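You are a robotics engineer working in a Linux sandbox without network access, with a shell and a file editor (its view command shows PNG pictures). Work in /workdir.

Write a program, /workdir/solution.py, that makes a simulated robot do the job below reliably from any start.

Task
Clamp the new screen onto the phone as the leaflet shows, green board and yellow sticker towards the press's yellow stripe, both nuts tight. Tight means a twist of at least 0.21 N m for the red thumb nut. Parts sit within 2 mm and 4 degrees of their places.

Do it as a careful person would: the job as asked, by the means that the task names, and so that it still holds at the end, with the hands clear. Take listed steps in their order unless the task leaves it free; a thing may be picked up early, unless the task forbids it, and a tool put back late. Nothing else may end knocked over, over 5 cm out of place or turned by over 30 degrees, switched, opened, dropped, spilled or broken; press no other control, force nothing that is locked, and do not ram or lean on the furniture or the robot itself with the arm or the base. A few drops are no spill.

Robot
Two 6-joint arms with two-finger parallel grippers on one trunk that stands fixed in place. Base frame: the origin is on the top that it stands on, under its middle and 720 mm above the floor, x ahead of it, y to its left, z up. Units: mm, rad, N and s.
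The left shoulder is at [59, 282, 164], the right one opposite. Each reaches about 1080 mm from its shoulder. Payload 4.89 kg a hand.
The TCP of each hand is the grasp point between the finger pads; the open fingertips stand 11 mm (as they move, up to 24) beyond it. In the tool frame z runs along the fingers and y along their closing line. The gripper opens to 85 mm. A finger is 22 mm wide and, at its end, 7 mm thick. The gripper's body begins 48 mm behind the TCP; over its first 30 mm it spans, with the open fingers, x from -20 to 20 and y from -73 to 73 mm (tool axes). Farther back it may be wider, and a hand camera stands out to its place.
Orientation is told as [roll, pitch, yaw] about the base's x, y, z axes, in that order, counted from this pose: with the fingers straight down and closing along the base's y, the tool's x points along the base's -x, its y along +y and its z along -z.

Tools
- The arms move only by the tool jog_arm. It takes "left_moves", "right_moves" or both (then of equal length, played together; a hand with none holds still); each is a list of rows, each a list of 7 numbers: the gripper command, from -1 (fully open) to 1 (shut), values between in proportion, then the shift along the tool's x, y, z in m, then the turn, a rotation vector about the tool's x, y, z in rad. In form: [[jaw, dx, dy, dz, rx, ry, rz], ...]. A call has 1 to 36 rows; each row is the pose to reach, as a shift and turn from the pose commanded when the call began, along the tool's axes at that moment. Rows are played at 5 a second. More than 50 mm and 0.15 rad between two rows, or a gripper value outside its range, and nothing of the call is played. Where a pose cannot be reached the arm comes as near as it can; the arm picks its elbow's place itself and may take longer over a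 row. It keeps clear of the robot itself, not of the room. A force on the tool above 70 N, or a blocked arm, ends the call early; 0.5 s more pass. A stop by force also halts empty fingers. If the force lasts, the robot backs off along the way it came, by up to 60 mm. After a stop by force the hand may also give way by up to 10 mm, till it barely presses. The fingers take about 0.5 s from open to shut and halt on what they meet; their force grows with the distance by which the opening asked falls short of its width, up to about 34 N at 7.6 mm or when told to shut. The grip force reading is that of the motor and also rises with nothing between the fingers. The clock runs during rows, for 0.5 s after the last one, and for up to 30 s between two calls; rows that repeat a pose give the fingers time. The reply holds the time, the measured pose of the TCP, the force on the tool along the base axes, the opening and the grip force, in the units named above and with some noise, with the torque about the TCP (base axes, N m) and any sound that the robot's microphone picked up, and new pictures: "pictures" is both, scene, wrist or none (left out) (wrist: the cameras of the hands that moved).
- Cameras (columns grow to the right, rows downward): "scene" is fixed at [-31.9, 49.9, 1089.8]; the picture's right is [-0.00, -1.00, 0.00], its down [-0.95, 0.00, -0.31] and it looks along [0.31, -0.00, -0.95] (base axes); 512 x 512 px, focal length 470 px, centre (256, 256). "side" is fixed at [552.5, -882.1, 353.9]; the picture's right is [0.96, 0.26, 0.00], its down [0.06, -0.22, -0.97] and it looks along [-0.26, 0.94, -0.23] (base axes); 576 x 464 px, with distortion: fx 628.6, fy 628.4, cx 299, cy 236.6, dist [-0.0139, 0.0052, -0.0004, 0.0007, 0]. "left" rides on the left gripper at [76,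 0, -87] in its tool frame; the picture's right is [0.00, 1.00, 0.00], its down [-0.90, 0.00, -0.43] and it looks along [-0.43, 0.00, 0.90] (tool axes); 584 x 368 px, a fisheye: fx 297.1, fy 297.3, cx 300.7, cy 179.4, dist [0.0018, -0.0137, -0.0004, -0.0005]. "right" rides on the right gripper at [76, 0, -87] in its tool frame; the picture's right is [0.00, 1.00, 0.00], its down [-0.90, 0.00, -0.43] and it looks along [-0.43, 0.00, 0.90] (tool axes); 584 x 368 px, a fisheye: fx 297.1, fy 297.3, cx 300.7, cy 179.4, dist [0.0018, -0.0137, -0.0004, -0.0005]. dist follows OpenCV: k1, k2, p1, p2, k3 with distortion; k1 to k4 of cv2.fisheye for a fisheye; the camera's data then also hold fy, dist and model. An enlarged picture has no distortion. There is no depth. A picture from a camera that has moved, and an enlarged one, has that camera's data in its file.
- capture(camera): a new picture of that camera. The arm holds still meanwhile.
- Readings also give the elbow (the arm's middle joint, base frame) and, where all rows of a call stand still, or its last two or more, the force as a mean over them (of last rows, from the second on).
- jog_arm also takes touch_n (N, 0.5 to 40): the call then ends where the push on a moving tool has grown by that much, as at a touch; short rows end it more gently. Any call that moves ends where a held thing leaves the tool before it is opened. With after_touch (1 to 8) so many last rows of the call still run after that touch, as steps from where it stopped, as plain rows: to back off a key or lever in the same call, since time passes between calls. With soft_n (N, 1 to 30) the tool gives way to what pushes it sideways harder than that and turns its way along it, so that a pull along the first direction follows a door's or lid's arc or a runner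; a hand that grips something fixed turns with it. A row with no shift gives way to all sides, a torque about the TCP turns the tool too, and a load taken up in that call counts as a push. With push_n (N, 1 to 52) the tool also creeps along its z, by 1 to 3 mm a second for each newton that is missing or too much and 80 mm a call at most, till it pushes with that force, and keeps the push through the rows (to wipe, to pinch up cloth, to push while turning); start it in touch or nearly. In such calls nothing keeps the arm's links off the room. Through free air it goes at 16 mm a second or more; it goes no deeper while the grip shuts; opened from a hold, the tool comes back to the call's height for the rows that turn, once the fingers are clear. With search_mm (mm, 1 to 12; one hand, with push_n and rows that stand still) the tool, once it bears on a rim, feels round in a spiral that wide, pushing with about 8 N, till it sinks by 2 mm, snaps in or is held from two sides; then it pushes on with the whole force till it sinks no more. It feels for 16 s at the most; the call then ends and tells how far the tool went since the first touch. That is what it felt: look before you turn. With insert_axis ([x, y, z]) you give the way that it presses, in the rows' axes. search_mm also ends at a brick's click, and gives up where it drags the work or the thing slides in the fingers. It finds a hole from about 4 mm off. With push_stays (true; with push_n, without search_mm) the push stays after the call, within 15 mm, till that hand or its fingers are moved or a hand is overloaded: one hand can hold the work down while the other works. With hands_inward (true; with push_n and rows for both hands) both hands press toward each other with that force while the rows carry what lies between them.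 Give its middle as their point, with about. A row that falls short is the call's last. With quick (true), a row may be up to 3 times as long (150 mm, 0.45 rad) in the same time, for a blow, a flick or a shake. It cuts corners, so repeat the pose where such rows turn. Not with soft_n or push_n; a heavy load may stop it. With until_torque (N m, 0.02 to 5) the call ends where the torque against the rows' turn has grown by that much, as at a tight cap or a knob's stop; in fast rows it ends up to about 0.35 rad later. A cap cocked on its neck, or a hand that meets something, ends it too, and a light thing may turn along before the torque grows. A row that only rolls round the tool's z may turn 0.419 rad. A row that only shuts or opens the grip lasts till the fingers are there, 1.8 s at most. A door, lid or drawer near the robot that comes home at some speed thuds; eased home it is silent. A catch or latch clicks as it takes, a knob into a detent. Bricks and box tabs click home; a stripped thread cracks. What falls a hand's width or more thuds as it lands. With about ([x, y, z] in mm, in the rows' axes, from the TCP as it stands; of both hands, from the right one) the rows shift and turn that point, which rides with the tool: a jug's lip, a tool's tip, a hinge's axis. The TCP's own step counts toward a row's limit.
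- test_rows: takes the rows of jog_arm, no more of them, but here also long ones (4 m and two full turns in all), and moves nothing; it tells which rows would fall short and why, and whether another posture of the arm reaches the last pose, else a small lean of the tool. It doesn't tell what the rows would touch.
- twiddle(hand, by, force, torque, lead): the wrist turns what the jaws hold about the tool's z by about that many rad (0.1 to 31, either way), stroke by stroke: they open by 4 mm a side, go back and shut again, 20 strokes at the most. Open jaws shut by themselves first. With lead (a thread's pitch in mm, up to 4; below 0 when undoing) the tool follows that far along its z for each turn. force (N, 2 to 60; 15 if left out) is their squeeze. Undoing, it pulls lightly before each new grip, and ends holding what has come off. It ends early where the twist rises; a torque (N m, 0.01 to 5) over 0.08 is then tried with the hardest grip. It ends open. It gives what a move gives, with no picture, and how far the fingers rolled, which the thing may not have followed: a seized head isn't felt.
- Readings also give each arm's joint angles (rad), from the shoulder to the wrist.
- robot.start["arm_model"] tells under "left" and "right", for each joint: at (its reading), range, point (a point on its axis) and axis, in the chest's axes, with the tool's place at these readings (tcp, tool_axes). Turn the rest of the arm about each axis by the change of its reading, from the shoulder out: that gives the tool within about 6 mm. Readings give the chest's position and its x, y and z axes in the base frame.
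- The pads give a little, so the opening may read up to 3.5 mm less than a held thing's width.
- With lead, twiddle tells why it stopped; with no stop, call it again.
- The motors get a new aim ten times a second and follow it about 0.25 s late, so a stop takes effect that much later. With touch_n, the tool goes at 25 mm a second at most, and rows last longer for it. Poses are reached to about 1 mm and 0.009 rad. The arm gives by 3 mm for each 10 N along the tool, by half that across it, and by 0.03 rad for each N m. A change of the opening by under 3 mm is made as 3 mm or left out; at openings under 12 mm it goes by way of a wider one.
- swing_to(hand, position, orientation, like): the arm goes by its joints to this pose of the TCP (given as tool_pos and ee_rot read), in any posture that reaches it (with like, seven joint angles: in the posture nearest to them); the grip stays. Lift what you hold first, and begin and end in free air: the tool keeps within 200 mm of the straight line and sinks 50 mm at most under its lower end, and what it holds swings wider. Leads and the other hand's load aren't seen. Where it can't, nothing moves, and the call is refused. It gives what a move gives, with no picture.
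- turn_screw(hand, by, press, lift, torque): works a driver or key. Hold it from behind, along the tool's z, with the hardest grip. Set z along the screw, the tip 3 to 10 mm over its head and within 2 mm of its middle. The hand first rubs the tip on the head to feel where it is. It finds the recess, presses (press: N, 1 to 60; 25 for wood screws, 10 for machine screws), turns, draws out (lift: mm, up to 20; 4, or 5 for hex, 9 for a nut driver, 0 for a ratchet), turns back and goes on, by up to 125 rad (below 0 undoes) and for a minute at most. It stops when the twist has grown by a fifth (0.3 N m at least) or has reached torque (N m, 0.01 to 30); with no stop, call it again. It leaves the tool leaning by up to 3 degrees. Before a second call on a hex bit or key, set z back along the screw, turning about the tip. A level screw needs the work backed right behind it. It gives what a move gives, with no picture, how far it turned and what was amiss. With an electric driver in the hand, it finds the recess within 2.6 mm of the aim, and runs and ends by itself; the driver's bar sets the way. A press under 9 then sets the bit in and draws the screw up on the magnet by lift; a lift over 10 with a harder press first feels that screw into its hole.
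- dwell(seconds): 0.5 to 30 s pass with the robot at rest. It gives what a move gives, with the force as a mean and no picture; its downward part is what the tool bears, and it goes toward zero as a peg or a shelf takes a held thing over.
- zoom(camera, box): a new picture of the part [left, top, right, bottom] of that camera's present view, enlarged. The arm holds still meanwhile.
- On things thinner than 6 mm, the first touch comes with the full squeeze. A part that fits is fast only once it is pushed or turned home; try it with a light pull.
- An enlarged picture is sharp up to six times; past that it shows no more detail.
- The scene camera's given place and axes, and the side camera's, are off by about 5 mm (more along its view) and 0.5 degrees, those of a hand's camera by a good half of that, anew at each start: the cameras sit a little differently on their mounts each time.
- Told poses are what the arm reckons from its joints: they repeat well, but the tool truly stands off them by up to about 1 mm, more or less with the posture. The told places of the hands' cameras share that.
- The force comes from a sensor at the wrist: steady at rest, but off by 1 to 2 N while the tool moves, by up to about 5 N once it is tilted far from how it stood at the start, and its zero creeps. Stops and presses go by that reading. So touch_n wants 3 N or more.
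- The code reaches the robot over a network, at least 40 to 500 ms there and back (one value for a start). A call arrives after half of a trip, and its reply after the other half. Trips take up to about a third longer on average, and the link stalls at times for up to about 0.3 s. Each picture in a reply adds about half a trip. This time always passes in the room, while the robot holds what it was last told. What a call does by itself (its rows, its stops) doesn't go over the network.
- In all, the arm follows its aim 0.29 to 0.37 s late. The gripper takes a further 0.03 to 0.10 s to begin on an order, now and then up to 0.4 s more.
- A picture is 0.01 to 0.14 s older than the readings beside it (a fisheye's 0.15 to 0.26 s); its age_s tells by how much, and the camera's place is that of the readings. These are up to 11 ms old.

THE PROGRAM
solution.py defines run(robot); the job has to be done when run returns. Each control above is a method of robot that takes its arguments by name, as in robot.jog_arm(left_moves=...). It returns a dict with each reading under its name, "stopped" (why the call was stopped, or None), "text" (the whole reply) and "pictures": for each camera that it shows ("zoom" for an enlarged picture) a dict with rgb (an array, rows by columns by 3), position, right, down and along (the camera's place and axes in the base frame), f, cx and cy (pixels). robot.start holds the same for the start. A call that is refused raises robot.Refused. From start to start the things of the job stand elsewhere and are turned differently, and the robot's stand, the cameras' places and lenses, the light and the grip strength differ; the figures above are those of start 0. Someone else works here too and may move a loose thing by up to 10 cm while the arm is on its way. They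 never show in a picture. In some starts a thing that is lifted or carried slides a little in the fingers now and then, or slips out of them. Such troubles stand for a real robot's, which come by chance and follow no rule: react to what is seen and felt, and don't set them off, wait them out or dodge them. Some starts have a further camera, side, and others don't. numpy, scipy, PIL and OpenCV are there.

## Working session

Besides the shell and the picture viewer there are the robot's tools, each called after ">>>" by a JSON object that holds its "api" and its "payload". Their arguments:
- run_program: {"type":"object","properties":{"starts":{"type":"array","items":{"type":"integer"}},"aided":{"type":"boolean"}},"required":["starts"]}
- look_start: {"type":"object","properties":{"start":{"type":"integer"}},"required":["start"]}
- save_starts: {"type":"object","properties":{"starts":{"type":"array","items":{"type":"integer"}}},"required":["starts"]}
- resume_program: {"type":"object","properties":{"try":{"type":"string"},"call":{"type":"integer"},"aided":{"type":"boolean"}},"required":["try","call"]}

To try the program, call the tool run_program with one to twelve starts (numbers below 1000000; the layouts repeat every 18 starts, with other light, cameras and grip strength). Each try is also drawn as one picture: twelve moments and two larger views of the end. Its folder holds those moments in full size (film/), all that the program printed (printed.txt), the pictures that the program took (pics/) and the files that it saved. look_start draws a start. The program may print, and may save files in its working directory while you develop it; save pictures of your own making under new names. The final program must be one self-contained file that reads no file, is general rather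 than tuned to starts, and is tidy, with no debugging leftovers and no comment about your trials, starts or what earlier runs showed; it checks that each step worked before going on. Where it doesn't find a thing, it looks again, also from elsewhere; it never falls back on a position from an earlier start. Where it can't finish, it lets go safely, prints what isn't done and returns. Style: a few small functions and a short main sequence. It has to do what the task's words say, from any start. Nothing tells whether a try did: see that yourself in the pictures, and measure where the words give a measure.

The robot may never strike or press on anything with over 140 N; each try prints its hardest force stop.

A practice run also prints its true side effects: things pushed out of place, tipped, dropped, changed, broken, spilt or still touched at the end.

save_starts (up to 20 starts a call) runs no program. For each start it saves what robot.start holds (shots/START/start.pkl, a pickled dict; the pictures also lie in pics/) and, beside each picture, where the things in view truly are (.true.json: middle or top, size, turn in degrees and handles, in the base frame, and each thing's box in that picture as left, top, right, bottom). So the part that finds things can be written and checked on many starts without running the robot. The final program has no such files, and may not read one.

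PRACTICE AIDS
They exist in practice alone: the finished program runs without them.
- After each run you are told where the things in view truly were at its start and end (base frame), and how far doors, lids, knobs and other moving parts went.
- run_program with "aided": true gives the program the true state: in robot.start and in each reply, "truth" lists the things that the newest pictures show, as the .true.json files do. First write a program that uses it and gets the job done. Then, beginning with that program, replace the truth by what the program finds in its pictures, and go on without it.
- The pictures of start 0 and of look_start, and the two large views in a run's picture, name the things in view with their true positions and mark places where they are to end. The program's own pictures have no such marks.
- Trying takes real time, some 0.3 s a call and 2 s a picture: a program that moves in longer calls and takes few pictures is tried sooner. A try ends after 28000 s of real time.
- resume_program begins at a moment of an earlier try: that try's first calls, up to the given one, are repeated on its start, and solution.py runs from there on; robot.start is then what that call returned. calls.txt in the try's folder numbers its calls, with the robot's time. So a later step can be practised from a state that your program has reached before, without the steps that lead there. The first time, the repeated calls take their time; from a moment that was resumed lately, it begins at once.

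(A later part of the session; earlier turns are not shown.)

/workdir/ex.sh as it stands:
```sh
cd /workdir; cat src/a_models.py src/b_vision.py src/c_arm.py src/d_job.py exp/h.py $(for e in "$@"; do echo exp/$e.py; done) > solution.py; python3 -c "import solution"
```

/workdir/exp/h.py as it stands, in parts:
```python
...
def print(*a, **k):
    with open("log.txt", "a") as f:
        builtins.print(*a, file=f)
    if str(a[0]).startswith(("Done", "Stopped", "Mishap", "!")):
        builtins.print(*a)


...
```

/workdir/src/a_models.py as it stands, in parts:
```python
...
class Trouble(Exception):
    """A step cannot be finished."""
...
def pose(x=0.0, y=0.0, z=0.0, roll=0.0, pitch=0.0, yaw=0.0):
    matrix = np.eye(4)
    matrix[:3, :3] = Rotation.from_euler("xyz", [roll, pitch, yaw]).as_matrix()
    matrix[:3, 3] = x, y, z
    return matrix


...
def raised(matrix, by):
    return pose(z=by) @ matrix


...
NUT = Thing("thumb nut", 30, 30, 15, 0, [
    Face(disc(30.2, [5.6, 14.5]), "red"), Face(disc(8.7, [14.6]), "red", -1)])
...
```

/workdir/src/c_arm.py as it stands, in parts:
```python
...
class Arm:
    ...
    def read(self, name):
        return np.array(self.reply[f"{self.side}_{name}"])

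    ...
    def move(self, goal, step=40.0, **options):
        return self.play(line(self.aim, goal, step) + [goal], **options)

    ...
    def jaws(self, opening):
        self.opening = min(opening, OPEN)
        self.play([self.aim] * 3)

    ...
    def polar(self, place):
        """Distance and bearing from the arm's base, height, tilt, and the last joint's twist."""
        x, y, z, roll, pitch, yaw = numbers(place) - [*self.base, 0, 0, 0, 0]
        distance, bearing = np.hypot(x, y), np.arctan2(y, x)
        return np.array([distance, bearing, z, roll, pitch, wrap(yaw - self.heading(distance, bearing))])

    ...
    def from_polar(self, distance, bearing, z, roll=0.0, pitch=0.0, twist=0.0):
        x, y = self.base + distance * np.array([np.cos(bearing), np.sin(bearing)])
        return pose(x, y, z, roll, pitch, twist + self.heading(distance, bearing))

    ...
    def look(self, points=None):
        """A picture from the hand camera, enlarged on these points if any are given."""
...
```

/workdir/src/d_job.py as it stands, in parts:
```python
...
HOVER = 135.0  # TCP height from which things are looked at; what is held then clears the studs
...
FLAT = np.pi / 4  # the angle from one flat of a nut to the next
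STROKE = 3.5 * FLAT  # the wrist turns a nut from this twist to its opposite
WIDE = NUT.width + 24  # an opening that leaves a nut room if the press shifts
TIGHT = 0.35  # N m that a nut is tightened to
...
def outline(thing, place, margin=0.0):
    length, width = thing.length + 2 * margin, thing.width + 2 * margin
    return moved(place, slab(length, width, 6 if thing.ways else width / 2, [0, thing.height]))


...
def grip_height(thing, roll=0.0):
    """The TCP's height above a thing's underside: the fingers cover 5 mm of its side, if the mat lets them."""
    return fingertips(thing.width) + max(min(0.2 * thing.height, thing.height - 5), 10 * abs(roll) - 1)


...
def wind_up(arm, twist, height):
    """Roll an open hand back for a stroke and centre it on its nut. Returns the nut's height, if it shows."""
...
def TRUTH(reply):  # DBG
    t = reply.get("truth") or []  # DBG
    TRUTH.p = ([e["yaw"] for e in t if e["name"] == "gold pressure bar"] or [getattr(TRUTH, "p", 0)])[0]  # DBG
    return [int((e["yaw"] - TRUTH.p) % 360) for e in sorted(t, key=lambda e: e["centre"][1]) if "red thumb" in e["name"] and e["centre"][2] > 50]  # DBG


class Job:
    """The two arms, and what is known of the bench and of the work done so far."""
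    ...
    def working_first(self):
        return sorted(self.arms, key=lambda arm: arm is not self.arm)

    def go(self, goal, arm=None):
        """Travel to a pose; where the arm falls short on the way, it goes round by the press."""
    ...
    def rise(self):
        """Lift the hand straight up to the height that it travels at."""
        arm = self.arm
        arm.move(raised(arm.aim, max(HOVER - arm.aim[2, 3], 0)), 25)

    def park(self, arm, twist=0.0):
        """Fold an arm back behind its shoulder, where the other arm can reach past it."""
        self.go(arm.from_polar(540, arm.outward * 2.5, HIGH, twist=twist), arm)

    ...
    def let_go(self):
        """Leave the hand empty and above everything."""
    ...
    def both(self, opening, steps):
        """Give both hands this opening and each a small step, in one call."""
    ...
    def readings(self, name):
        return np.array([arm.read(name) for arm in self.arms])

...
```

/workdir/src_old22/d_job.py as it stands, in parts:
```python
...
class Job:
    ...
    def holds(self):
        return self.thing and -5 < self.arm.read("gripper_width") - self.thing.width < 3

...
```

```bash
cd /workdir; grep -E '^B|both|nut ' runs/081_start104/log.txt | cut -c1-200
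```

```text
  nut left [-0.39 -0.59 0.04 | 0.00 -0.01 0.01] 0.69 57.0
  nut right [-0.84 -0.21 0.59 | 0.01 -0.00 -0.01] 0.73 57.0
B 461 op54 | F[0,1,0] T0.00 w53.6 g0 yaw-41 d[0,0] n58.0 | F[0,0,0] T0.01 w54.0 g0 yaw-159 d[0,-1] n-92.0 | bar [222.0,10.0,43.0] -90.0
B 462 op0 | F[-2,1,0] T-0.01 w29.6 g23 yaw-41 d[0,0] n58.0 | F[1,-3,1] T0.03 w27.6 g23 yaw-159 d[0,0] n-91.0 | bar [221.0,10.0,43.0] -90.0
B 463 op0 | F[-5,1,5] T-0.02 w29.6 g22 yaw-41 d[0,0] n58.0 | F[-1,-3,6] T0.01 w27.6 g23 yaw-159 d[0,0] n-91.0 | bar [221.0,10.0,43.0] -90.0
B 464 op0 | F[-2,2,5] T0.03 w29.6 g23 yaw-47 d[0,0] n53.0 | F[-1,-2,5] T0.03 w27.6 g23 yaw-165 d[0,0] n-97.0 | bar [221.0,10.0,43.0] -90.0
B 465 op0 | F[-1,2,3] T0.03 w29.6 g22 yaw-52 d[0,0] n47.0 | F[0,-2,5] T0.04 w27.6 g23 yaw-170 d[0,0] n-103.0 | bar [221.0,10.0,43.0] -90.0
B 466 op0 | F[-1,2,3] T0.02 w29.6 g22 yaw-58 d[0,0] n41.0 | F[0,-2,3] T0.04 w27.6 g23 yaw-176 d[0,0] n-109.0 | bar [221.0,10.0,43.0] -90.0
B 467 op0 | F[-1,1,2] T0.00 w29.6 g23 yaw-64 d[0,0] n36.0 | F[0,-2,3] T0.04 w27.6 g23 yaw178 d[0,0] n-114.0 | bar [221.0,10.0,43.0] -90.0
B 468 op0 | F[-1,0,2] T0.00 w29.6 g23 yaw-69 d[0,0] n30.0 | F[0,-2,3] T0.05 w27.6 g23 yaw173 d[0,0] n-120.0 | bar [221.0,10.0,43.0] -90.0
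B 469 op0 | F[0,1,3] T0.02 w29.6 g23 yaw-75 d[0,0] n24.0 | F[0,-1,3] T0.04 w27.6 g23 yaw167 d[0,0] n-126.0 | bar [221.0,10.0,43.0] -90.0
B 470 op0 | F[0,1,3] T0.05 w29.6 g23 yaw-81 d[0,0] n19.0 | F[-1,-2,4] T0.05 w27.6 g23 yaw161 d[0,0] n-131.0 | bar [222.0,10.0,43.0] -90.0
B 471 op0 | F[0,1,3] T0.06 w29.6 g22 yaw-87 d[0,0] n13.0 | F[0,0,2] T0.05 w27.6 g23 yaw155 d[0,0] n-137.0 | bar [222.0,10.0,43.0] -90.0
B 472 op0 | F[-1,2,6] T0.04 w29.2 g23 yaw-92 d[0,0] n8.0 | F[0,0,3] T0.04 w27.6 g23 yaw150 d[0,0] n-143.0 | bar [222.0,10.0,43.0] -90.0
B 473 op0 | F[2,1,5] T-0.02 w28.9 g22 yaw-98 d[0,0] n7.0 | F[0,-1,3] T0.08 w27.6 g23 yaw144 d[0,0] n-149.0 | bar [222.0,10.0,43.0] -90.0
B 474 op0 | F[-1,1,4] T-0.04 w27.9 g23 yaw-104 d[-1,0] n7.0 | F[-1,-1,4] T0.02 w27.6 g23 yaw138 d[0,0] n-154.0 | bar [222.0,10.0,43.0] -90.0
B 475 op0 | F[-1,1,6] T0.10 w27.9 g23 yaw-110 d[-1,0] n2.0 | F[0,0,4] T0.08 w27.6 g22 yaw132 d[0,0] n-160.0 | bar [222.0,10.0,43.0] -90.0
B 476 op0 | F[4,-4,-1] T0.03 w27.6 g23 yaw-115 d[-1,0] n-3.0 | F[1,2,0] T0.05 w27.6 g23 yaw127 d[0,0] n-166.0 | bar [222.0,10.0,43.0] -90.0
B 477 op0 | F[-2,1,8] T0.13 w27.6 g23 yaw-121 d[-1,0] n-8.0 | F[-1,-1,7] T0.05 w27.6 g23 yaw121 d[0,0] n-171.0 | bar [221.0,10.0,43.0] -90.0
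B 478 op0 | F[-1,1,5] T0.19 w27.6 g22 yaw-127 d[-1,0] n-14.0 | F[1,0,2] T0.11 w27.6 g23 yaw115 d[1,0] n-177.0 | bar [221.0,10.0,43.0] -90.0
B 479 op0 | F[-1,0,2] T0.14 w27.6 g23 yaw-129 d[0,0] n-16.0 | F[-3,-3,9] T0.12 w27.9 g23 yaw109 d[0,0] n178.0 | bar [221.0,10.0,43.0] -90.0
B 480 op0 | F[-2,1,3] T0.11 w27.9 g23 yaw-135 d[-1,0] n-21.0 | F[-4,-3,9] T0.08 w27.9 g23 yaw104 d[1,0] n173.0 | bar [220.0,10.0,43.0] -90.0
B 481 op0 | F[-2,1,3] T0.25 w27.9 g23 yaw-140 d[0,0] n-26.0 | F[-5,-1,4] T0.22 w28.3 g23 yaw98 d[0,1] n169.0 | bar [220.0,10.0,43.0] -90.0
B 482 op0 | F[-1,0,0] T0.14 w27.9 g23 yaw-143 d[0,0] n-28.0 | F[-4,0,0] T0.20 w28.3 g23 yaw96 d[0,1] n167.0 | bar [220.0,10.0,43.0] -90.0
B 483 op0 | F[1,-2,-2] T0.19 w28.3 g23 yaw-148 d[0,0] n-32.0 | F[-2,3,-3] T0.21 w27.9 g22 yaw94 d[0,1] n164.0 | bar [220.0,10.0,43.0] -91.0
B 484 op0 | F[-4,3,5] T0.26 w28.3 g23 yaw-151 d[0,0] n-34.0 | F[-4,-1,0] T0.17 w27.9 g23 yaw91 d[0,1] n162.0 | bar [219.0,10.0,43.0] -91.0
B 485 op0 | F[1,-1,-1] T0.14 w28.3 g23 yaw-153 d[0,0] n-37.0 | F[-3,1,0] T0.16 w27.9 g23 yaw89 d[1,1] n160.0 | bar [219.0,10.0,43.0] -91.0
B 486 op0 | F[2,-2,-4] T0.11 w28.3 g23 yaw-159 d[0,0] n-41.0 | F[-3,3,0] T0.18 w27.9 g23 yaw87 d[1,1] n157.0 | bar [219.0,10.0,43.0] -91.0
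B 487 op0 | F[2,-2,-4] T0.19 w28.9 g23 yaw-164 d[0,0] n-45.0 | F[-3,1,0] T0.18 w27.9 g22 yaw85 d[0,1] n155.0 | bar [219.0,10.0,43.0] -91.0
B 488 op0 | F[0,2,-1] T0.15 w28.9 g23 yaw-164 d[-1,0] n-45.0 | F[-6,-2,3] T0.19 w28.3 g23 yaw82 d[1,0] n153.0 | bar [219.0,11.0,43.0] -91.0
B 489 op0 | F[-1,0,-1] T0.18 w28.9 g22 yaw-164 d[0,-1] n-46.0 | F[-6,-5,4] T0.18 w27.9 g23 yaw80 d[0,0] n151.0 | bar [219.0,10.0,43.0] -91.0
B 490 op0 | F[1,-1,-1] T0.18 w28.3 g23 yaw-164 d[-2,0] n-46.0 | F[-2,1,-2] T0.31 w27.9 g23 yaw78 d[1,0] n149.0 | bar [218.0,10.0,43.0] -91.0
B 491 op0 | F[-4,5,9] T0.14 w28.3 g23 yaw-164 d[-1,0] n-48.0 | F[-7,-4,8] T0.18 w28.3 g23 yaw75 d[0,0] n147.0 | bar [218.0,10.0,43.0] -91.0
B 492 op0 | F[4,-4,-8] T0.18 w27.9 g23 yaw-164 d[-2,0] n-49.0 | F[-6,-2,4] T0.19 w28.3 g22 yaw73 d[0,-1] n145.0 | bar [218.0,10.0,43.0] -91.0
B 493 op0 | F[0,-5,0] T0.18 w27.9 g23 yaw-164 d[-2,0] n-50.0 | F[-7,-3,3] T0.24 w27.9 g23 yaw71 d[0,0] n141.0 | bar [218.0,9.0,43.0] -91.0
B 494 op0 | F[2,-2,-3] T0.08 w27.9 g23 yaw-164 d[-1,0] n-50.0 | F[-1,3,-4] T0.27 w27.9 g23 yaw68 d[1,-1] n138.0 | bar [218.0,9.0,43.0] -91.0
B 495 op0 | F[2,-2,-3] T0.09 w27.6 g23 yaw-164 d[-2,0] n-50.0 | F[-1,3,-6] T0.17 w27.9 g23 yaw66 d[0,-1] n136.0 | bar [218.0,9.0,43.0] -91.0
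B 496 op0 | F[1,-2,-5] T0.08 w27.6 g23 yaw-164 d[-2,0] n-51.0 | F[-1,0,-3] T0.17 w27.9 g23 yaw64 d[0,-1] n134.0 | bar [218.0,9.0,43.0] -91.0
B 497 op0 | F[-5,4,3] T0.08 w27.6 g23 yaw-164 d[-2,-1] n-51.0 | F[-1,-2,-5] T0.25 w27.9 g23 yaw62 d[-1,-1] n131.0 | bar [218.0,9.0,43.0] -92.0
B 498 op0 | F[-3,3,3] T0.05 w27.6 g23 yaw-164 d[-2,0] n-51.0 | F[0,2,-8] T0.15 w27.9 g22 yaw59 d[0,-2] n129.0 | bar [218.0,9.0,43.0] -92.0
B 499 op0 | F[3,-4,-7] T0.12 w27.6 g22 yaw-164 d[-2,-1] n-51.0 | F[-7,-4,7] T0.24 w27.9 g23 yaw53 d[0,-2] n123.0 | bar [217.0,9.0,43.0] -92.0
B 500 op0 | F[1,-4,-5] T0.07 w27.6 g23 yaw-164 d[-2,0] n-51.0 | F[-1,5,-5] T0.17 w27.9 g23 yaw51 d[-1,-1] n121.0 | bar [217.0,9.0,43.0] -92.0
B 501 op0 | F[-1,-1,0] T0.05 w27.6 g22 yaw-164 d[-3,0] n-51.0 | F[-1,2,-3] T0.07 w27.9 g22 yaw49 d[-1,-2] n118.0 | bar [217.0,9.0,43.0] -92.0
B 502 op0 | F[2,0,-1] T0.07 w27.6 g23 yaw-164 d[-3,0] n-51.0 | F[0,2,-5] T0.16 w27.9 g22 yaw43 d[-2,-2] n113.0 | bar [216.0,8.0,43.0] -92.0
  both + True 2.16 -2/29.6 3/29.6 3/29.6 2/29.6 0/29.6 0/29.6 2/29.6 5/29.6 6/29.6 4/29.2 -2/28.9 -4 10 3~ 13 19 14 11 25 14 19/28.3 26/28.3 14/28.3 11~/28.3 19~/28.9 15/28.9 18/28.9 18/28.3 14~/28.3 
  both - False 2.76 0 2 3 3 3 4 3 4 4 3 7 1 7 4 4 10 11~ 7~ 21/28.3 19/28.3 20~ 16 15 17 17 18~/28.3 17~ 30~ 17~/28.3 18~/28.3 23~ 26~ 16~ 16~ 24~ 14~ 23~ 16~ 6~ [359] [205]
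B 503 op54 | F[0,0,-1] T-0.02 w53.6 g0 yaw-165 d[-2,0] n-50.0 | F[0,0,0] T-0.01 w54.0 g0 yaw43 d[-2,-2] n116.0 | bar [216.0,9.0,43.0] -92.0
  nut left [-2.40 -0.33 -0.22 | -0.00 -0.02 0.02] 0.62 57.0
  nut right [-1.34 -1.11 0.48 | 0.01 -0.00 -0.01] 0.69 57.0
B 510 op54 | F[0,0,-1] T-0.01 w53.6 g0 yaw-41 d[0,0] n-50.0 | F[0,0,0] T0.00 w54.0 g0 yaw-158 d[-1,-1] n116.0 | bar [216.0,9.0,43.0] -92.0
B 511 op0 | F[0,-4,-4] T0.17 w29.6 g22 yaw-41 d[-1,0] n-50.0 | F[-1,4,-4] T0.00 w29.6 g22 yaw-158 d[-2,-1] n119.0 | bar [214.0,9.0,43.0] -92.0
B 512 op0 | F[0,-4,-4] T0.10 w29.6 g22 yaw-41 d[-1,1] n-51.0 | F[1,2,0] T-0.07 w29.6 g22 yaw-158 d[-2,-1] n121.0 | bar [215.0,9.0,43.0] -93.0
B 513 op0 | F[-1,-4,0] T0.02 w29.6 g22 yaw-47 d[-1,1] n-54.0 | F[1,4,-2] T-0.12 w27.9 g18 yaw-164 d[-2,-1] n126.0 | bar [214.0,9.0,43.0] -93.0
B 514 op0 | F[-5,3,6] T0.04 w29.6 g23 yaw-53 d[-1,1] n-56.0 | F[-7,-7,12] T0.11 w27.9 g23 yaw-169 d[-3,-1] n124.0 | bar [214.0,9.0,43.0] -93.0
B 515 op0 | F[0,-5,-4] T0.04 w30.0 g23 yaw-58 d[0,1] n-58.0 | F[-1,6,-4] T0.14 w27.9 g22 yaw-175 d[-4,-1] n120.0 | bar [213.0,9.0,43.0] -93.0
B 516 op0 | F[-4,3,8] T-0.10 w29.6 g23 yaw-64 d[0,1] n-59.0 | F[-2,0,-1] T0.20 w28.3 g23 yaw180 d[-4,0] n117.0 | bar [213.0,9.0,43.0] -94.0
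B 517 op0 | F[-2,2,0] T-0.04 w29.2 g21 yaw-70 d[0,1] n-58.0 | F[-4,-2,3] T0.23 w28.9 g22 yaw177 d[-5,0] n117.0 | bar [213.0,10.0,43.0] -93.0
B 518 op0 | F[0,0,-1] T-0.09 w27.9 g19 yaw-76 d[-1,1] n-56.0 | F[-3,-2,1] T0.18 w29.2 g23 yaw175 d[-5,0] n117.0 | bar [213.0,10.0,43.0] -94.0
B 519 op0 | F[-4,3,9] T0.17 w27.9 g18 yaw-81 d[-1,1] n-57.0 | F[-2,2,0] T0.24 w29.2 g23 yaw175 d[-5,0] n117.0 | bar [212.0,10.0,43.0] -94.0
B 520 op0 | F[1,-2,-3] T0.13 w27.9 g18 yaw-83 d[0,1] n-58.0 | F[0,2,-3] T0.08 w29.2 g23 yaw175 d[-6,0] n117.0 | bar [212.0,10.0,43.0] -94.0
B 521 op0 | F[2,-1,-4] T0.15 w28.3 g20 yaw-89 d[0,1] n-61.0 | F[-5,-1,1] T0.18 w29.2 g23 yaw175 d[-6,0] n116.0 | bar [212.0,10.0,43.0] -94.0
B 522 op0 | F[0,0,-1] T0.13 w28.9 g20 yaw-92 d[0,1] n-62.0 | F[-5,-3,6] T0.16 w29.2 g23 yaw175 d[-6,0] n116.0 | bar [212.0,10.0,43.0] -94.0
B 523 op0 | F[-2,1,2] T0.15 w29.2 g21 yaw-97 d[0,1] n-64.0 | F[-4,-3,3] T0.18 w28.9 g22 yaw175 d[-7,0] n116.0 | bar [211.0,10.0,43.0] -95.0
B 524 op0 | F[-2,-2,1] T0.14 w29.2 g21 yaw-97 d[0,2] n-64.0 | F[0,3,0] T0.16 w28.9 g24 yaw175 d[-8,0] n115.0 | bar [211.0,10.0,43.0] -95.0
  both + True 0.98 11~/29.6 3/29.6 5~/29.6 5~/30.0 -9~/29.6 -3/29.2 -8 18~ 14 16~/28.3 14/28.9 16/29.2 [42] [31]
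  both - True 0.48 -7/29.6 -12 11~ 14~ 20/28.3 23/28.9 18/29.2 24/29.2 8/29.2 18/29.2 16~/29.2 18/28.9 [214] [210]
B 525 op54 | F[0,0,-1] T-0.01 w54.0 g0 yaw-97 d[0,2] n-63.0 | F[0,0,0] T0.01 w54.3 g0 yaw175 d[-8,0] n116.0 | bar [211.0,10.0,43.0] -95.0
  nut left [0.04 1.19 -0.17 | -0.01 -0.01 0.01] 0.65 57.0
  nut right [-7.97 1.28 0.11 | -0.01 -0.00 0.02] 0.67 57.0
B 532 op54 | F[0,0,-1] T-0.01 w54.0 g0 yaw-42 d[1,0] n-57.0 | F[0,0,0] T0.01 w54.3 g0 yaw-158 d[0,0] n120.0 | bar [211.0,10.0,43.0] -95.0
B 533 op0 | F[1,-6,-7] T0.17 w28.9 g23 yaw-42 d[0,0] n-57.0 | F[-4,0,3] T-0.06 w29.6 g23 yaw-158 d[0,0] n121.0 | bar [210.0,10.0,43.0] -95.0
B 534 op0 | F[-5,1,2] T0.17 w28.9 g23 yaw-42 d[0,0] n-58.0 | F[-2,-1,5] T-0.10 w29.2 g22 yaw-159 d[-1,-1] n122.0 | bar [210.0,10.0,43.0] -95.0
B 535 op0 | F[-1,-3,-3] T0.13 w28.9 g23 yaw-44 d[-1,1] n-59.0 | F[-1,3,0] T-0.22 w28.3 g21 yaw-164 d[0,-1] n123.0 | bar [209.0,11.0,43.0] -95.0
B 536 op0 | F[2,-3,-6] T0.13 w29.2 g23 yaw-50 d[0,1] n-61.0 | F[-3,0,1] T0.13 w27.6 g19 yaw-169 d[-1,-1] n124.0 | bar [209.0,11.0,43.0] -95.0
B 537 op0 | F[-2,1,0] T0.07 w29.6 g22 yaw-56 d[0,1] n-62.0 | F[-3,0,0] T0.24 w28.3 g20 yaw-175 d[-1,-1] n123.0 | bar [209.0,11.0,43.0] -96.0
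B 538 op0 | F[0,1,-1] T0.01 w30.0 g23 yaw-61 d[0,1] n-63.0 | F[-2,0,0] T0.18 w28.9 g21 yaw-177 d[-2,-1] n123.0 | bar [208.0,11.0,43.0] -96.0
B 539 op0 | F[0,-2,-3] T-0.04 w30.0 g23 yaw-61 d[0,1] n-63.0 | F[0,3,-1] T0.09 w28.9 g21 yaw-177 d[-2,-1] n123.0 | bar [208.0,11.0,43.0] -96.0
  both + True 0.34 18/28.9 14~/28.9 14~/29.2 8/29.6 2/30.0 [37] [33]
  both - True 0.34 -11/29.2 -23/28.3 12 23/28.3 17/28.9 [217] [219]
B 540 op54 | F[0,0,-1] T-0.01 w53.6 g0 yaw-61 d[0,1] n-62.0 | F[0,0,0] T-0.01 w54.0 g0 yaw-177 d[-2,0] n123.0 | bar [208.0,11.0,43.0] -96.0
```

```bash
cd /workdir; for d in runs/06[4-9]_* runs/07*_start* runs/080_*; do [ -f $d/log.txt ] || continue; n=$(grep 'both [+-]' $d/log.txt | tr -cd '~' | wc -c); s=${d##*start}; c=$(grep -c 'both +' $d/log.txt); [ $c -gt 0 ] && echo "$((s%18)) $s chat=$n strokes=$c $(grep '^cal right' $d/log.txt | tail -1 | sed 's/[][]//g' | awk '{printf "%d %d %d", $3,$4,$9}') grip=$(grep '^  grip' $d/log.txt | tail -1 | sed 's/[][]//g' | awk '{print $10}')"; done | sort -n | column -c 160
```

```text
bash: column: command not found
```

```bash
cd /workdir; for d in runs/06[4-9]_* runs/07*_start* runs/080_*; do [ -f $d/log.txt ] || continue; n=$(grep 'both [+-]' $d/log.txt | tr -cd '~' | wc -c); s=${d##*start}; c=$(grep -c 'both +' $d/log.txt); [ $c -gt 0 ] && echo "L$((s%18)) $s c=$n n=$c $(grep '^cal right' $d/log.txt | tail -1 | sed 's/[][]//g' | awk '{printf "(%d %d %d)", $3,$4,$9}') g=$(grep '^  grip' $d/log.txt | tail -1 | sed 's/[][]//g' | awk '{print $10}')"; done | sort -V | paste - - -
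```

```text
L0 54 c=2 n=3 (272 59 89) g=32.4	L0 72 c=1 n=3 (272 60 90) g=20.8	L0 90 c=0 n=3 (272 59 89) g=21.9
L1 55 c=24 n=3 (222 10 89) g=44.6	L1 73 c=2 n=3 (222 9 89) g=43.7	L1 91 c=0 n=3  g=26.2
L1 91 c=0 n=3 (222 9 89) g=25.5	L1 91 c=13 n=8 (222 9 89) g=20.0	L2 56 c=2 n=3 (222 9 90) g=28.5
L2 74 c=0 n=3 (221 10 90) g=27.0	L2 92 c=6 n=3 (221 9 89) g=31.4	L3 57 c=1 n=3 (272 11 90) g=40.7
L3 75 c=6 n=3 (271 9 89) g=37.8	L3 93 c=0 n=3 (272 10 90) g=21.3	L4 58 c=0 n=3 (221 9 89) g=22.6
L4 76 c=5 n=3 (222 9 90) g=23.7	L4 94 c=0 n=3 (221 9 89) g=31.8	L5 59 c=0 n=3 (271 59 90) g=19.2
L5 77 c=0 n=3 (271 60 90) g=17.0	L5 95 c=0 n=3 (271 60 89) g=21.4	L6 42 c=1 n=3 (222 9 90) g=28.2
L6 60 c=0 n=3 (221 10 89) g=21.1	L6 60 c=0 n=3 (221 10 90) g=26.5	L6 78 c=1 n=3 (221 9 90) g=17.6
L6 78 c=1 n=3 (221 9 90) g=21.7	L6 96 c=0 n=3 (221 9 89) g=26.2	L7 61 c=1 n=3 (272 60 90) g=24.5
L7 79 c=12 n=3 (271 60 89) g=22.9	L7 97 c=0 n=3 (272 59 89) g=26.6	L8 44 c=1 n=3 (272 59 89) g=32.5
L8 62 c=0 n=3 (271 60 90) g=36.0	L8 80 c=0 n=3 (272 59 89) g=33.4	L8 98 c=1 n=3 (272 60 90) g=33.6
L9 45 c=1 n=3 (272 59 90) g=40.6	L9 63 c=59 n=4 (271 60 89) g=32.2	L9 81 c=2 n=3 (271 59 90) g=26.4
L9 99 c=0 n=3 (271 59 89) g=35.4	L10 46 c=0 n=3 (222 10 90) g=29.5	L10 64 c=1 n=3 (222 10 90) g=25.8
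L10 82 c=0 n=3 (221 9 90) g=21.9	L10 100 c=1 n=3 (222 10 89) g=30.4	L11 47 c=31 n=3 (271 59 89) g=28.6
L11 47 c=36 n=3  g=28.4	L11 65 c=0 n=3 (272 59 90) g=24.9	L11 83 c=1 n=3 (272 60 89) g=26.8
L12 48 c=4 n=3 (272 60 89) g=35.4	L12 66 c=0 n=3 (272 60 89) g=30.1	L12 84 c=2 n=3 (272 60 90) g=19.7
L12 102 c=0 n=3 (271 60 90) g=21.9	L13 49 c=1 n=3 (271 59 90) g=42.5	L13 67 c=0 n=3 (271 59 89) g=36.1
L13 85 c=0 n=3 (271 60 90) g=19.2	L13 103 c=1 n=3 (271 59 90) g=19.9	L14 68 c=4 n=3 (221 10 89) g=23.1
L14 86 c=2 n=3 (223 10 89) g=21.0	L14 104 c=41 n=3 (221 10 89) g=22.9	L15 87 c=1 n=3 (223 10 89) g=16.7
L15 105 c=0 n=3 (221 9 89) g=37.2	L16 52 c=0 n=3 (272 110 89) g=29.4	L16 70 c=31 n=3 (272 109 90) g=42.6
L16 88 c=0 n=3 (271 110 90) g=34.2	L17 53 c=1 n=3 (271 59 89) g=43.0	L17 71 c=1 n=3 (272 59 89) g=37.0
L17 89 c=2 n=3 (272 59 89) g=43.0		
```

```bash
cd /workdir; ls -t exp | head -30 | tr '\n' ' '; cat > exp/v.py <<'EOF'


def probe(job, label, n=5):
    out = []
    for i in range(n):
        rows = {}
        for arm in job.arms:
            rows.update(arm.rows([arm.aim]))
        reply = job.robot.jog_arm(**rows)
        out.append(" ".join(str(np.round(reply[a.side + "_contact_force"]).astype(int).tolist()).replace(" ", "") for a in job.arms))
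    t = reply.get("truth") or []
    print("!", label, " | ".join(out), [e["yaw"] for e in t if "red thumb" in e["name"]], [(e["centre"], e["yaw"]) for e in t if e["name"] == "gold pressure bar"])


def turn_nuts(self):
    still = [((0, 0, 0), 0)] * 2
    self.both(WIDE, still)
    self.both(0, still)
    probe(self, "gripped")
    self.both(0, [((0, 0, -1.5), 0)] * 2)
    probe(self, "down1.5")
    for k in range(4):
        for i in range(5):
            self.both(0, [((0, 0, 0), 0.1)] * 2)
        probe(self, f"turned{k}")
    self.both(0, [((0, 0, -2.5), 0)] * 2)
    probe(self, "down4")
    self.both(0, [((0, 0, -2.5), 0)] * 2)
    probe(self, "down6.5")
    self.both(0, [((0, 0, 5), 0)] * 2)
    probe(self, "down1.5")
    self.arms[0].jaws(WIDE)
    probe(self, "left open")
    self.arms[0].jaws(0)
    probe(self, "left shut")
    self.arms[1].jaws(WIDE)
    probe(self, "right open")
    self.arms[1].jaws(0)
    probe(self, "right shut")
    self.both(WIDE, still)
    raise SystemExit


Job.turn_nuts = turn_nuts
_run2 = run


def run(robot):
    try:
        _run2(robot)
    except SystemExit:
        pass
EOF
bash ex.sh v
```

```text
c.py edge.py r92.py q92.py r91.py h.py r63.py r.py t.py mk.py w.py v.py bar.py n.py t5.py t4.py t3.py t2.py t1.py e19.py e18.py drop.py e17.py e16.py lab2.py e15.py e14.py e13.py nutlib.py e12.py 
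```

>>> {"api": "resume_program", "payload": {"try": "080_start104", "call": 445, "aided": true}}

```text
start 104: the program ran to its end; ended at 1140 s after 111 calls; force stops 0; side effects: none; picture: runs/082_start104/film.png
truly, at the start (base frame, mm): red press pad middle [204.0, 342.0, 3.0], turned -60.0 degrees; white phone body middle [372.0, 296.0, 4.0], turned 175.0 degrees; new phone screen middle [357.0, 64.0, 10.0], turned -80.0 degrees; blue press pad middle [13.0, -134.0, 3.0], turned 148.0 degrees; gold pressure bar middle [291.0, 185.0, 5.0], turned -6.0 degrees; white collar middle [331.0, -278.0, 5.0], turned -76.0 degrees; white collar middle [336.0, -64.0, 5.0], turned 85.0 degrees; red thumb nut middle [244.0, -174.0, 8.0], turned 142.0 degrees; red thumb nut middle [339.0, -201.0, 8.0], turned 172.0 degrees; screen press leaflet middle [579.0, -66.0, 133.0], turned -91.0 degrees; black thumb nut middle [373.0, -330.0, 8.0], turned -90.0 degrees; small white monitor middle [455.0, -435.0, 43.0], turned -90.0 degrees; screen rest middle [357.0, 64.0, 4.0], turned -80.0 degrees; black thumb nut middle [315.0, -330.0, 8.0], turned -90.0 degrees; monitor rest middle [455.0, -435.0, 9.0], turned -90.0 degrees; short orange spacer middle [380.0, -407.0, 10.0], turned -90.0 degrees
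truly, at the end (base frame, mm): red press pad middle [220.0, 8.0, 19.0], turned -89.0 degrees; white phone body middle [219.0, 8.0, 26.0], turned -89.0 degrees; blue press pad middle [219.0, 8.0, 35.0], turned 91.0 degrees; gold pressure bar middle [219.0, 9.0, 43.0], turned -89.0 degrees; white collar middle [220.0, -78.0, 52.0], turned -68.0 degrees; red thumb nut middle [221.0, -78.0, 64.0], turned 160.0 degrees; screen press middle [219.0, 8.0, 37.0], turned -89.0 degrees; screen rest middle [357.0, 64.0, 4.0], turned -80.0 degrees; gold board clamp middle [200.0, -329.0, 4.0], turned -90.0 degrees; gold board clamp middle [255.0, -329.0, 4.0], turned -90.0 degrees; black thumb nut middle [315.0, -330.0, 8.0], turned -90.0 degrees; black thumb nut middle [373.0, -330.0, 8.0], turned -90.0 degrees; screen press leaflet middle [579.0, -66.0, 133.0], turned -91.0 degrees; short orange spacer middle [380.0, -407.0, 10.0], turned -90.0 degrees; teal board cradle middle [215.0, -450.0, 4.0], turned -90.0 degrees; small white monitor middle [455.0, -435.0, 43.0], turned -90.0 degrees
! gripped [-2,2,0] [1,0,0] | [-2,0,-1] [0,0,0] | [-3,0,-1] [1,0,0] | [-3,0,-1] [0,0,0] | [-3,0,-1] [1,0,0] [-91.0, 58.0] [([221.0, 10.0, 43.0], -90.0)]
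! down1.5 [-6,1,5] [0,0,3] | [-5,1,5] [0,0,3] | [-5,1,5] [0,0,3] | [-5,1,5] [0,0,3] | [-5,1,4] [0,0,3] [-91.0, 59.0] [([221.0, 10.0, 43.0], -90.0)]
! turned0 [-1,1,2] [0,0,2] | [-1,2,2] [0,0,3] | [-1,1,2] [0,0,3] | [-1,1,2] [0,0,4] | [0,1,2] [0,0,4] [-120.0, 32.0] [([221.0, 10.0, 43.0], -90.0)]
! turned1 [0,1,3] [0,0,2] | [-1,0,3] [0,-1,5] | [-1,1,4] [-1,0,4] | [-1,1,5] [-1,-2,6] | [-1,0,2] [-1,-1,4] [-149.0, 12.0] [([221.0, 10.0, 43.0], -90.0)]
! turned2 [-4,0,4] [-5,-2,6] | [-5,2,7] [-6,-2,8] | [-2,-3,-1] [-3,1,1] | [-5,1,6] [-5,-2,6] | [-7,3,10] [-5,-1,5] [-177.0, -14.0] [([221.0, 10.0, 43.0], -90.0)]
! turned3 [0,-1,-2] [-2,0,0] | [0,-1,-3] [-1,1,-3] | [2,-2,-5] [-1,2,-5] | [0,-1,-1] [-2,2,-2] | [-1,0,-1] [-4,-1,0] [160.0, -40.0] [([222.0, 11.0, 43.0], -90.0)]
! down4 [-1,-1,-1] [-4,-1,0] | [-10,7,18] [-10,-6,16] | [-2,-1,0] [-1,3,-2] | [-1,2,0] [-4,-1,0] | [0,-1,-4] [-4,-1,0] [155.0, -42.0] [([221.0, 11.0, 43.0], -90.0)]
! down6.5 [1,-4,-3] [0,3,-2] | [-2,-1,0] [-5,0,0] | [-1,-1,-1] [1,4,-5] | [-3,0,-1] [-4,-2,0] | [1,-1,-2] [-2,1,0] [155.0, -42.0] [([221.0, 10.0, 43.0], -90.0)]
! down1.5 [1,-1,-4] [0,1,-4] | [0,-1,-4] [-1,0,-2] | [1,-1,-6] [-1,1,-5] | [0,0,-3] [0,0,-3] | [0,-1,-5] [-1,0,-2] [155.0, -43.0] [([221.0, 10.0, 46.0], -90.0)]
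! left open [0,0,-1] [0,-1,-3] | [0,0,-1] [0,-2,-5] | [0,0,-1] [0,-3,-3] | [0,0,-1] [1,-3,-2] | [0,0,-1] [-2,-5,-1] [155.0, -32.0] [([221.0, 8.0, 43.0], -90.0)]
! left shut [-5,1,9] [-1,0,-1] | [-2,-1,-1] [0,5,-6] | [0,-4,-2] [0,3,-4] | [-6,4,8] [-6,-1,6] | [0,-3,-1] [-1,4,-5] [155.0, -37.0] [([220.0, 9.0, 43.0], -89.0)]
! right open [-5,6,6] [0,0,-1] | [0,3,-3] [0,0,-1] | [-1,4,-2] [0,0,0] | [0,2,-4] [0,0,-1] | [-2,4,-2] [0,0,-1] [163.0, -42.0] [([219.0, 10.0, 43.0], -90.0)]
! right shut [1,-3,-5] [-1,3,-2] | [1,-1,-4] [0,2,-2] | [-2,0,-1] [0,2,-4] | [-3,2,-1] [-1,1,-4] | [0,-2,-4] [0,1,-4] [160.0, -42.0] [([220.0, 9.0, 43.0], -89.0)]
```

```bash
cd /workdir; cat > exp/v.py <<'EOF'


def state(reply):
    t = reply.get("truth") or []
    nuts = sorted([e for e in t if "red thumb" in e["name"] and e["centre"][2] > 50], key=lambda e: -e["centre"][1])
    bar = [e for e in t if e["name"] == "gold pressure bar"]
    if not bar:
        return "?"
    b = bar[0]
    return f"{[int((e['yaw'] - b['yaw']) % 360) for e in nuts]}{[int(v) for v in b['centre']]}{b['yaw']:.0f}".replace(" ", "")


_turn_nuts = Job.turn_nuts


def turn_nuts(self):
    r = _turn_nuts(self)
    out = [state(self.arms[0].reply)]
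    for s in (1, 2, 4, 8, 15):
        out.append(state(self.robot.dwell(seconds=s)))
    print("!", round(r, 2), " ".join(out))
    return r


_withdraw = Job.withdraw


def withdraw(self):
    for arm in self.working_first():
        self.arm = arm
        self.let_go()
        print("! up", state(arm.reply))
        self.park(arm, arm.twist)
        print("! parked", state(arm.reply))
    self.robot.capture(camera="scene")
    print("! end", " ".join(state(self.robot.dwell(seconds=s)) for s in (1, 10, 20)))


Job.turn_nuts, Job.withdraw = turn_nuts, withdraw
EOF
bash ex.sh v
```

```text
(no output)
```

>>> {"api": "resume_program", "payload": {"try": "080_start104", "call": 445, "aided": true}}

```text
start 104: the program ran to its end; ended at 1224 s after 101 calls; force stops 0; side effects: none; picture: runs/083_start104/film.png
truly, at the start (base frame, mm): red press pad middle [204.0, 342.0, 3.0], turned -60.0 degrees; white phone body middle [372.0, 296.0, 4.0], turned 175.0 degrees; new phone screen middle [357.0, 64.0, 10.0], turned -80.0 degrees; blue press pad middle [13.0, -134.0, 3.0], turned 148.0 degrees; gold pressure bar middle [291.0, 185.0, 5.0], turned -6.0 degrees; white collar middle [331.0, -278.0, 5.0], turned -76.0 degrees; white collar middle [336.0, -64.0, 5.0], turned 85.0 degrees; red thumb nut middle [244.0, -174.0, 8.0], turned 142.0 degrees; red thumb nut middle [339.0, -201.0, 8.0], turned 172.0 degrees; screen press leaflet middle [579.0, -66.0, 133.0], turned -91.0 degrees; black thumb nut middle [373.0, -330.0, 8.0], turned -90.0 degrees; small white monitor middle [455.0, -435.0, 43.0], turned -90.0 degrees; screen rest middle [357.0, 64.0, 4.0], turned -80.0 degrees; black thumb nut middle [315.0, -330.0, 8.0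], turned -90.0 degrees; monitor rest middle [455.0, -435.0, 9.0], turned -90.0 degrees; short orange spacer middle [380.0, -407.0, 10.0], turned -90.0 degrees
truly, at the end (base frame, mm): red press pad middle [206.0, 20.0, 19.0], turned -99.0 degrees; white phone body middle [205.0, 20.0, 26.0], turned -99.0 degrees; blue press pad middle [205.0, 21.0, 35.0], turned 81.0 degrees; gold pressure bar middle [205.0, 21.0, 43.0], turned -100.0 degrees; white collar middle [191.0, -64.0, 52.0], turned -76.0 degrees; red thumb nut middle [192.0, -65.0, 64.0], turned 135.0 degrees; red thumb nut middle [219.0, 105.0, 64.0], turned -84.0 degrees
! 2.78 [57,209][216,9,43]-92 [60,214][216,9,43]-92 [66,222][216,9,43]-92 [76,236][216,9,43]-92 [79,239][216,9,43]-92 [79,239][216,9,43]-92
Stopped a nut is not between the fingers
! up [16,235][205,21,43]-100
! parked [16,235][205,21,43]-100
! up [16,235][205,21,43]-100
! parked [16,235][205,21,43]-100
! end [16,235][205,21,43]-100 [16,235][205,21,43]-100 [16,235][205,21,43]-100
```

```bash
cd /workdir; python3 - <<'EOF'
p='src/d_job.py'; s=open(p).read()
def rep(a,b):
    global s
    assert s.count(a)==1,(s.count(a),a)
    s=s.replace(a,b)
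a=s.index('    def turn_nuts(self):'); b=s.index('    def withdraw(self):')
s=s[:a]+'''    def turn_nuts(self):
        """One stroke of both hands. True if both nuts resisted early in it.

        A nut resists if it bears the full twist, or pries the fingers apart with its corners.
        """
        still = [((0, 0, 0), 0)] * 2
        self.both(WIDE, still)
        rest, zero = self.readings("contact_force"), self.readings("torque")[:, 2]
        self.both(0, still)
        self.both(0, [((0, 0, -1.5), 0)] * 2)
        narrowest, given, rolled, resists = NUT.width, 0.0, np.zeros(2), np.zeros(2, bool)
        log = []  # DBG
        while not resists.all() and rolled.max() < 2 * SWING and np.ptp(rolled) < FLAT:
            if not all(arm.holds(NUT.width) for arm in self.arms):
                self.both(WIDE, still)
                raise Trouble("a nut is not between the fingers")
            twist, width = self.readings("torque")[:, 2] - zero, self.readings("gripper_width")
            narrowest = np.minimum(narrowest, width)
            resists |= (twist > TIGHT) | (width > narrowest + 1)
            log.append((twist, width, norm(self.readings("contact_force") - rest - [0, 0, 3], axis=1) > 6, TRUTH(self.arm.reply)[::-1]))  # DBG
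            turns = np.where(twist < 0.15, 0.1, 0.04) * ~resists
            strain = (self.readings("contact_force") - rest - [0, 0, 3]).clip(-4, 4)
            shifts = (given + 0.08 * strain).clip(-1.5, 1.5) - given  # the hands give way, but only a little
            self.both(0, zip(shifts, turns))
            rolled, given = rolled + turns, given + shifts
        for k in (0, 1):  # DBG
            print("  both", "+-"[k], resists[k], rolled[k].round(2), " ".join(f"{t[k] * 100:.0f}" + "~" * int(c[k]) + (f"/{w[k]}" if w[k] > 28 else "") for t, w, c, _ in log), log[0][3][k:k + 1], TRUTH(self.arm.reply)[::-1][k:k + 1], given[k].round(1))  # DBG
        self.both(WIDE, still)
        return resists.all() and rolled.max() < 1.5 * FLAT

    def tighten(self):
        """Turn both nuts at once, one in each hand, which keeps the bar level and the press still."""
        nuts = sorted((self.press @ seat for thing, seat in self.placed if thing is NUT), key=lambda nut: -nut[1, 3])
        height = nuts[0][2, 3]
        self.rise()
        for arm in self.working_first():
            nut, arm.opening = nuts[self.arms.index(arm)], WIDE
            self.go(arm.from_polar(*arm.polar(nut)[:2], HOVER), arm)
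            if not arm.move(raised(arm.aim, height + grip_height(NUT) - HOVER), 5, touch_n=8):
                raise Trouble("the fingers did not get about a nut")
        firm = 0
        for _ in range(8):
            for arm, nut in zip(self.arms, nuts):  # each camera swings over its own end of the press
                wind_up(arm, arm.polar(nut @ pose(yaw=np.pi + SWING))[5], height)
            firm = firm + 1 if self.turn_nuts() else 0
            if firm == 2:
                return
        raise Trouble("the nuts did not get tight")

'''+s[b:]
rep('''WIDE = NUT.width + 24''','''SWING = 0.9  # hands that close within this of square to the press keep it from turning with its nuts
WIDE = NUT.width + 24''')
open(p,'w').write(s)
EOF
cat > exp/v.py <<'EOF'


def state(reply):
    t = reply.get("truth") or []
    nuts = sorted([e for e in t if "red thumb" in e["name"] and e["centre"][2] > 50], key=lambda e: -e["centre"][1])
    bar = [e for e in t if e["name"] == "gold pressure bar"]
    if not bar:
        return "?"
    b = bar[0]
    return f"{[int((e['yaw'] - b['yaw']) % 360) for e in nuts]}{[int(v) for v in b['centre']]}{b['yaw']:.0f}".replace(" ", "")


_turn_nuts = Job.turn_nuts
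N = [0]


def turn_nuts(self):
    r = _turn_nuts(self)
    N[0] += 1
    out = [state(self.arms[0].reply)]
    for s in (3, 6, 10):
        for arm in self.arms:
            arm.look(outline(NUT, pose(*arm.aim[:2, 3], 57), margin=4))
        out.append(state(self.robot.dwell(seconds=s)))
    print("!", r, self.robot.count, " ".join(out))
    return r and N[0] > 4


Job.turn_nuts = turn_nuts
EOF
bash ex.sh v
```

```text
(no output)
```

>>> {"api": "resume_program", "payload": {"try": "080_start104", "call": 445, "aided": true}}

```text
start 104: the program ran to its end; ended at 1412 s after 232 calls; force stops 0; side effects: none; picture: runs/084_start104/film.png
truly, at the start (base frame, mm): red press pad middle [204.0, 342.0, 3.0], turned -60.0 degrees; white phone body middle [372.0, 296.0, 4.0], turned 175.0 degrees; new phone screen middle [357.0, 64.0, 10.0], turned -80.0 degrees; blue press pad middle [13.0, -134.0, 3.0], turned 148.0 degrees; gold pressure bar middle [291.0, 185.0, 5.0], turned -6.0 degrees; white collar middle [331.0, -278.0, 5.0], turned -76.0 degrees; white collar middle [336.0, -64.0, 5.0], turned 85.0 degrees; red thumb nut middle [244.0, -174.0, 8.0], turned 142.0 degrees; red thumb nut middle [339.0, -201.0, 8.0], turned 172.0 degrees; screen press leaflet middle [579.0, -66.0, 133.0], turned -91.0 degrees; black thumb nut middle [373.0, -330.0, 8.0], turned -90.0 degrees; small white monitor middle [455.0, -435.0, 43.0], turned -90.0 degrees; screen rest middle [357.0, 64.0, 4.0], turned -80.0 degrees; black thumb nut middle [315.0, -330.0, 8.0], turned -90.0 degrees; monitor rest middle [455.0, -435.0, 9.0], turned -90.0 degrees; short orange spacer middle [380.0, -407.0, 10.0], turned -90.0 degrees
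truly, at the end (base frame, mm): red press pad middle [214.0, 23.0, 19.0], turned -93.0 degrees; white phone body middle [214.0, 23.0, 26.0], turned -92.0 degrees; blue press pad middle [214.0, 23.0, 35.0], turned 88.0 degrees; gold pressure bar middle [214.0, 24.0, 43.0], turned -93.0 degrees; white collar middle [209.0, -63.0, 52.0], turned -71.0 degrees; red thumb nut middle [210.0, -63.0, 64.0], turned 104.0 degrees; red thumb nut middle [218.0, 109.0, 64.0], turned -82.0 degrees
! False 492 [65,268][220,10,43]-91 [65,268][220,10,43]-91 [65,268][220,10,43]-91 [65,268][220,10,43]-91
! False 532 [44,226][220,15,43]-90 [51,236][220,15,43]-90 [52,239][220,15,43]-90 [52,239][220,15,43]-90
! False 580 [338,178][221,15,43]-92 [339,179][221,15,43]-92 [339,179][221,15,43]-92 [339,179][221,15,43]-92
! True 608 [346,184][219,18,43]-92 [356,188][219,18,43]-92 [0,191][219,18,43]-92 [0,191][219,18,43]-92
! True 638 [4,194][217,21,43]-93 [4,194][217,21,43]-93 [4,194][217,21,43]-93 [4,194][217,21,43]-93
! True 667 [6,195][214,24,43]-93 [8,196][214,24,43]-93 [11,197][214,24,43]-93 [11,197][214,24,43]-93
Done
```

```bash
cd /workdir; grep -E 'both|nut ' runs/084_start104/log.txt | cut -c1-260; ls runs/084_start104/pics | grep png | sed -n 1,40p | tr '\n' ' '
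```

```text
  nut left [-0.13 -0.93 0.04 | 0.00 -0.01 0.00] 0.66 57.0
  nut right [-0.67 -0.64 0.36 | 0.00 -0.00 0.02] 0.81 57.0
  both + False 1.78 -4/29.6 0/29.6 3/29.6 2/29.6 0/29.6 -2/29.6 0/29.6 3/29.6 2/29.6 4/29.6 5/29.6 2/29.2 -3/28.3 4~ 12 3 12 20 18 [148] [65] [-1.2  0.2  0.8]
  both - False 1.84 1/29.6 4/29.6 3/29.6 3/29.6 4/29.6 3/29.6 4/29.6 3/29.6 5/29.6 4/29.6 8/29.6 14/29.6 7/29.6 15~/29.6 13/29.6 13/29.6 12/30.0 10/30.0 7~/30.0 [358] [267] [-1.5 -0.2  0.4]
  nut left [-0.68 -0.15 -0.60 | -0.00 -0.01 0.01] 0.62 57.0
  nut right [-0.73 -0.68 0.39 | 0.00 -0.00 0.02] 0.84 57.0
  both + True 0.56 -12/28.9 4 8 22 16~ 15~ 9~ 22/28.3 20~/28.9 14~/28.9 23/28.3 8/28.3 16~/28.3 20 5~ 8~ 5 9~ 13~ 11 10 [66] [42] [ 0.2  0.3 -1.5]
  both - False 1.38 15/29.6 15/29.6 17/29.6 11/29.6 10~/30.0 6~/30.0 5/29.6 1/29.2 -9/28.3 16~ 22~ 23 27~ 30~ 14~ 11 8 18 24 19 16~ [267] [223] [-1.5 -1.1 -1.5]
  nut left [-0.94 4.04 -0.68 | -0.01 -0.02 -0.00] 0.69 57.0
  nut right [2.89 5.40 0.12 | -0.00 0.00 -0.01] 0.82 57.0
  both + False 1.82 4~/30.0 -5~/29.6 3/29.2 5 4 7~ 12 23~ 24 19 14 17 19 14 10~ 18/28.3 21~ 7~ 20~ 20~/28.3 25 16~ 24~ 27 17 15 18~ 18 15~ [52] [335] [ 0.7 -1.1 -1.5]
  both - False 1.46 -1/29.6 -13~/28.3 13~ 14 3 24~ 25 17~ 20~ 16 18 23 17 19~ 25~ 21 23 20 29~ 25/28.3 33 17~ 30~ 22~ 17~ 23~ 34 31 27 [241] [177] [-1.5  0.6 -1.5]
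  nut left [2.96 1.84 -0.31 | -0.01 -0.00 -0.01] 0.72 57.0
  nut right [-0.11 0.32 0.21 | -0.00 0.00 0.01] 0.82 57.0
  both + True 0.22 -15~ 21~ 22/28.3 21/28.9 13/29.2 15/29.2 17/29.2 20/29.2 14~/29.2 [344] [344] [-0.3  1.1 -0.6]
  both - True 0.68 12/29.6 9~/30.0 1~/30.0 5~/29.6 -7~/28.9 1 28~/28.3 30~/28.9 21~/29.2 [179] [182] [-1.5 -1.5 -0.9]
  nut left [-1.63 1.28 -0.65 | -0.01 -0.02 0.00] 0.72 57.0
  nut right [-0.53 4.69 0.50 | -0.00 -0.01 -0.00] 0.82 57.0
  both + True 0.7 13/29.6 16/29.6 6~/30.0 -7~/29.6 -11/29.2 -18~/28.3 35 23/28.3 35~/28.3 21/28.9 22/29.2 [0] [3] [-0.6  0.5 -1.1]
  both - True 0.52 -4/30.0 6/29.6 -10~/28.9 -12~ 23/28.3 24/28.9 26~/28.9 21/29.2 19/29.2 18~/29.2 18~/29.2 [192] [193] [-1.5 -0.6 -1.5]
  nut left [-0.65 2.58 -0.40 | -0.01 -0.01 -0.00] 0.69 57.0
  nut right [-1.47 3.21 0.34 | -0.00 -0.01 0.01] 0.81 57.0
  both + True 0.66 7/29.6 13~/30.0 -5~/29.6 -3/29.2 -20 17~ 22~/28.3 19/28.3 22/28.9 14~/29.2 [4] [5] [-1.2  1.1 -0.1]
  both - True 0.4 -3~/30.0 7/29.6 -8~/28.9 6~ 35~/28.3 30~/28.3 20~/28.3 20/28.3 29~/28.3 35/28.3 [194] [194] [-1.5 -1.1 -0.7]
510_zoom.png 513_zoom.png 539_zoom.png 540_zoom.png 542_zoom.png 543_zoom.png 545_zoom.png 546_zoom.png 549_zoom.png 553_zoom.png 580_zoom.png 581_zoom.png 583_zoom.png 584_zoom.png 586_zoom.png 587_zoom.png 591_zoom.png 594_zoom.png 629_zoom.png 630_zoom.png 632_zoom.png 633_zoom.png 636_zoom.png 637_zoom.png 640_zoom.png 643_zoom.png 658_zoom.png 659_zoom.png 661_zoom.png 662_zoom.png 664_zoom.png 665_zoom.png 668_zoom.png 672_zoom.png 689_zoom.png 690_zoom.png 692_zoom.png 693_zoom.png 695_zoom.png 696_zoom.png 
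```

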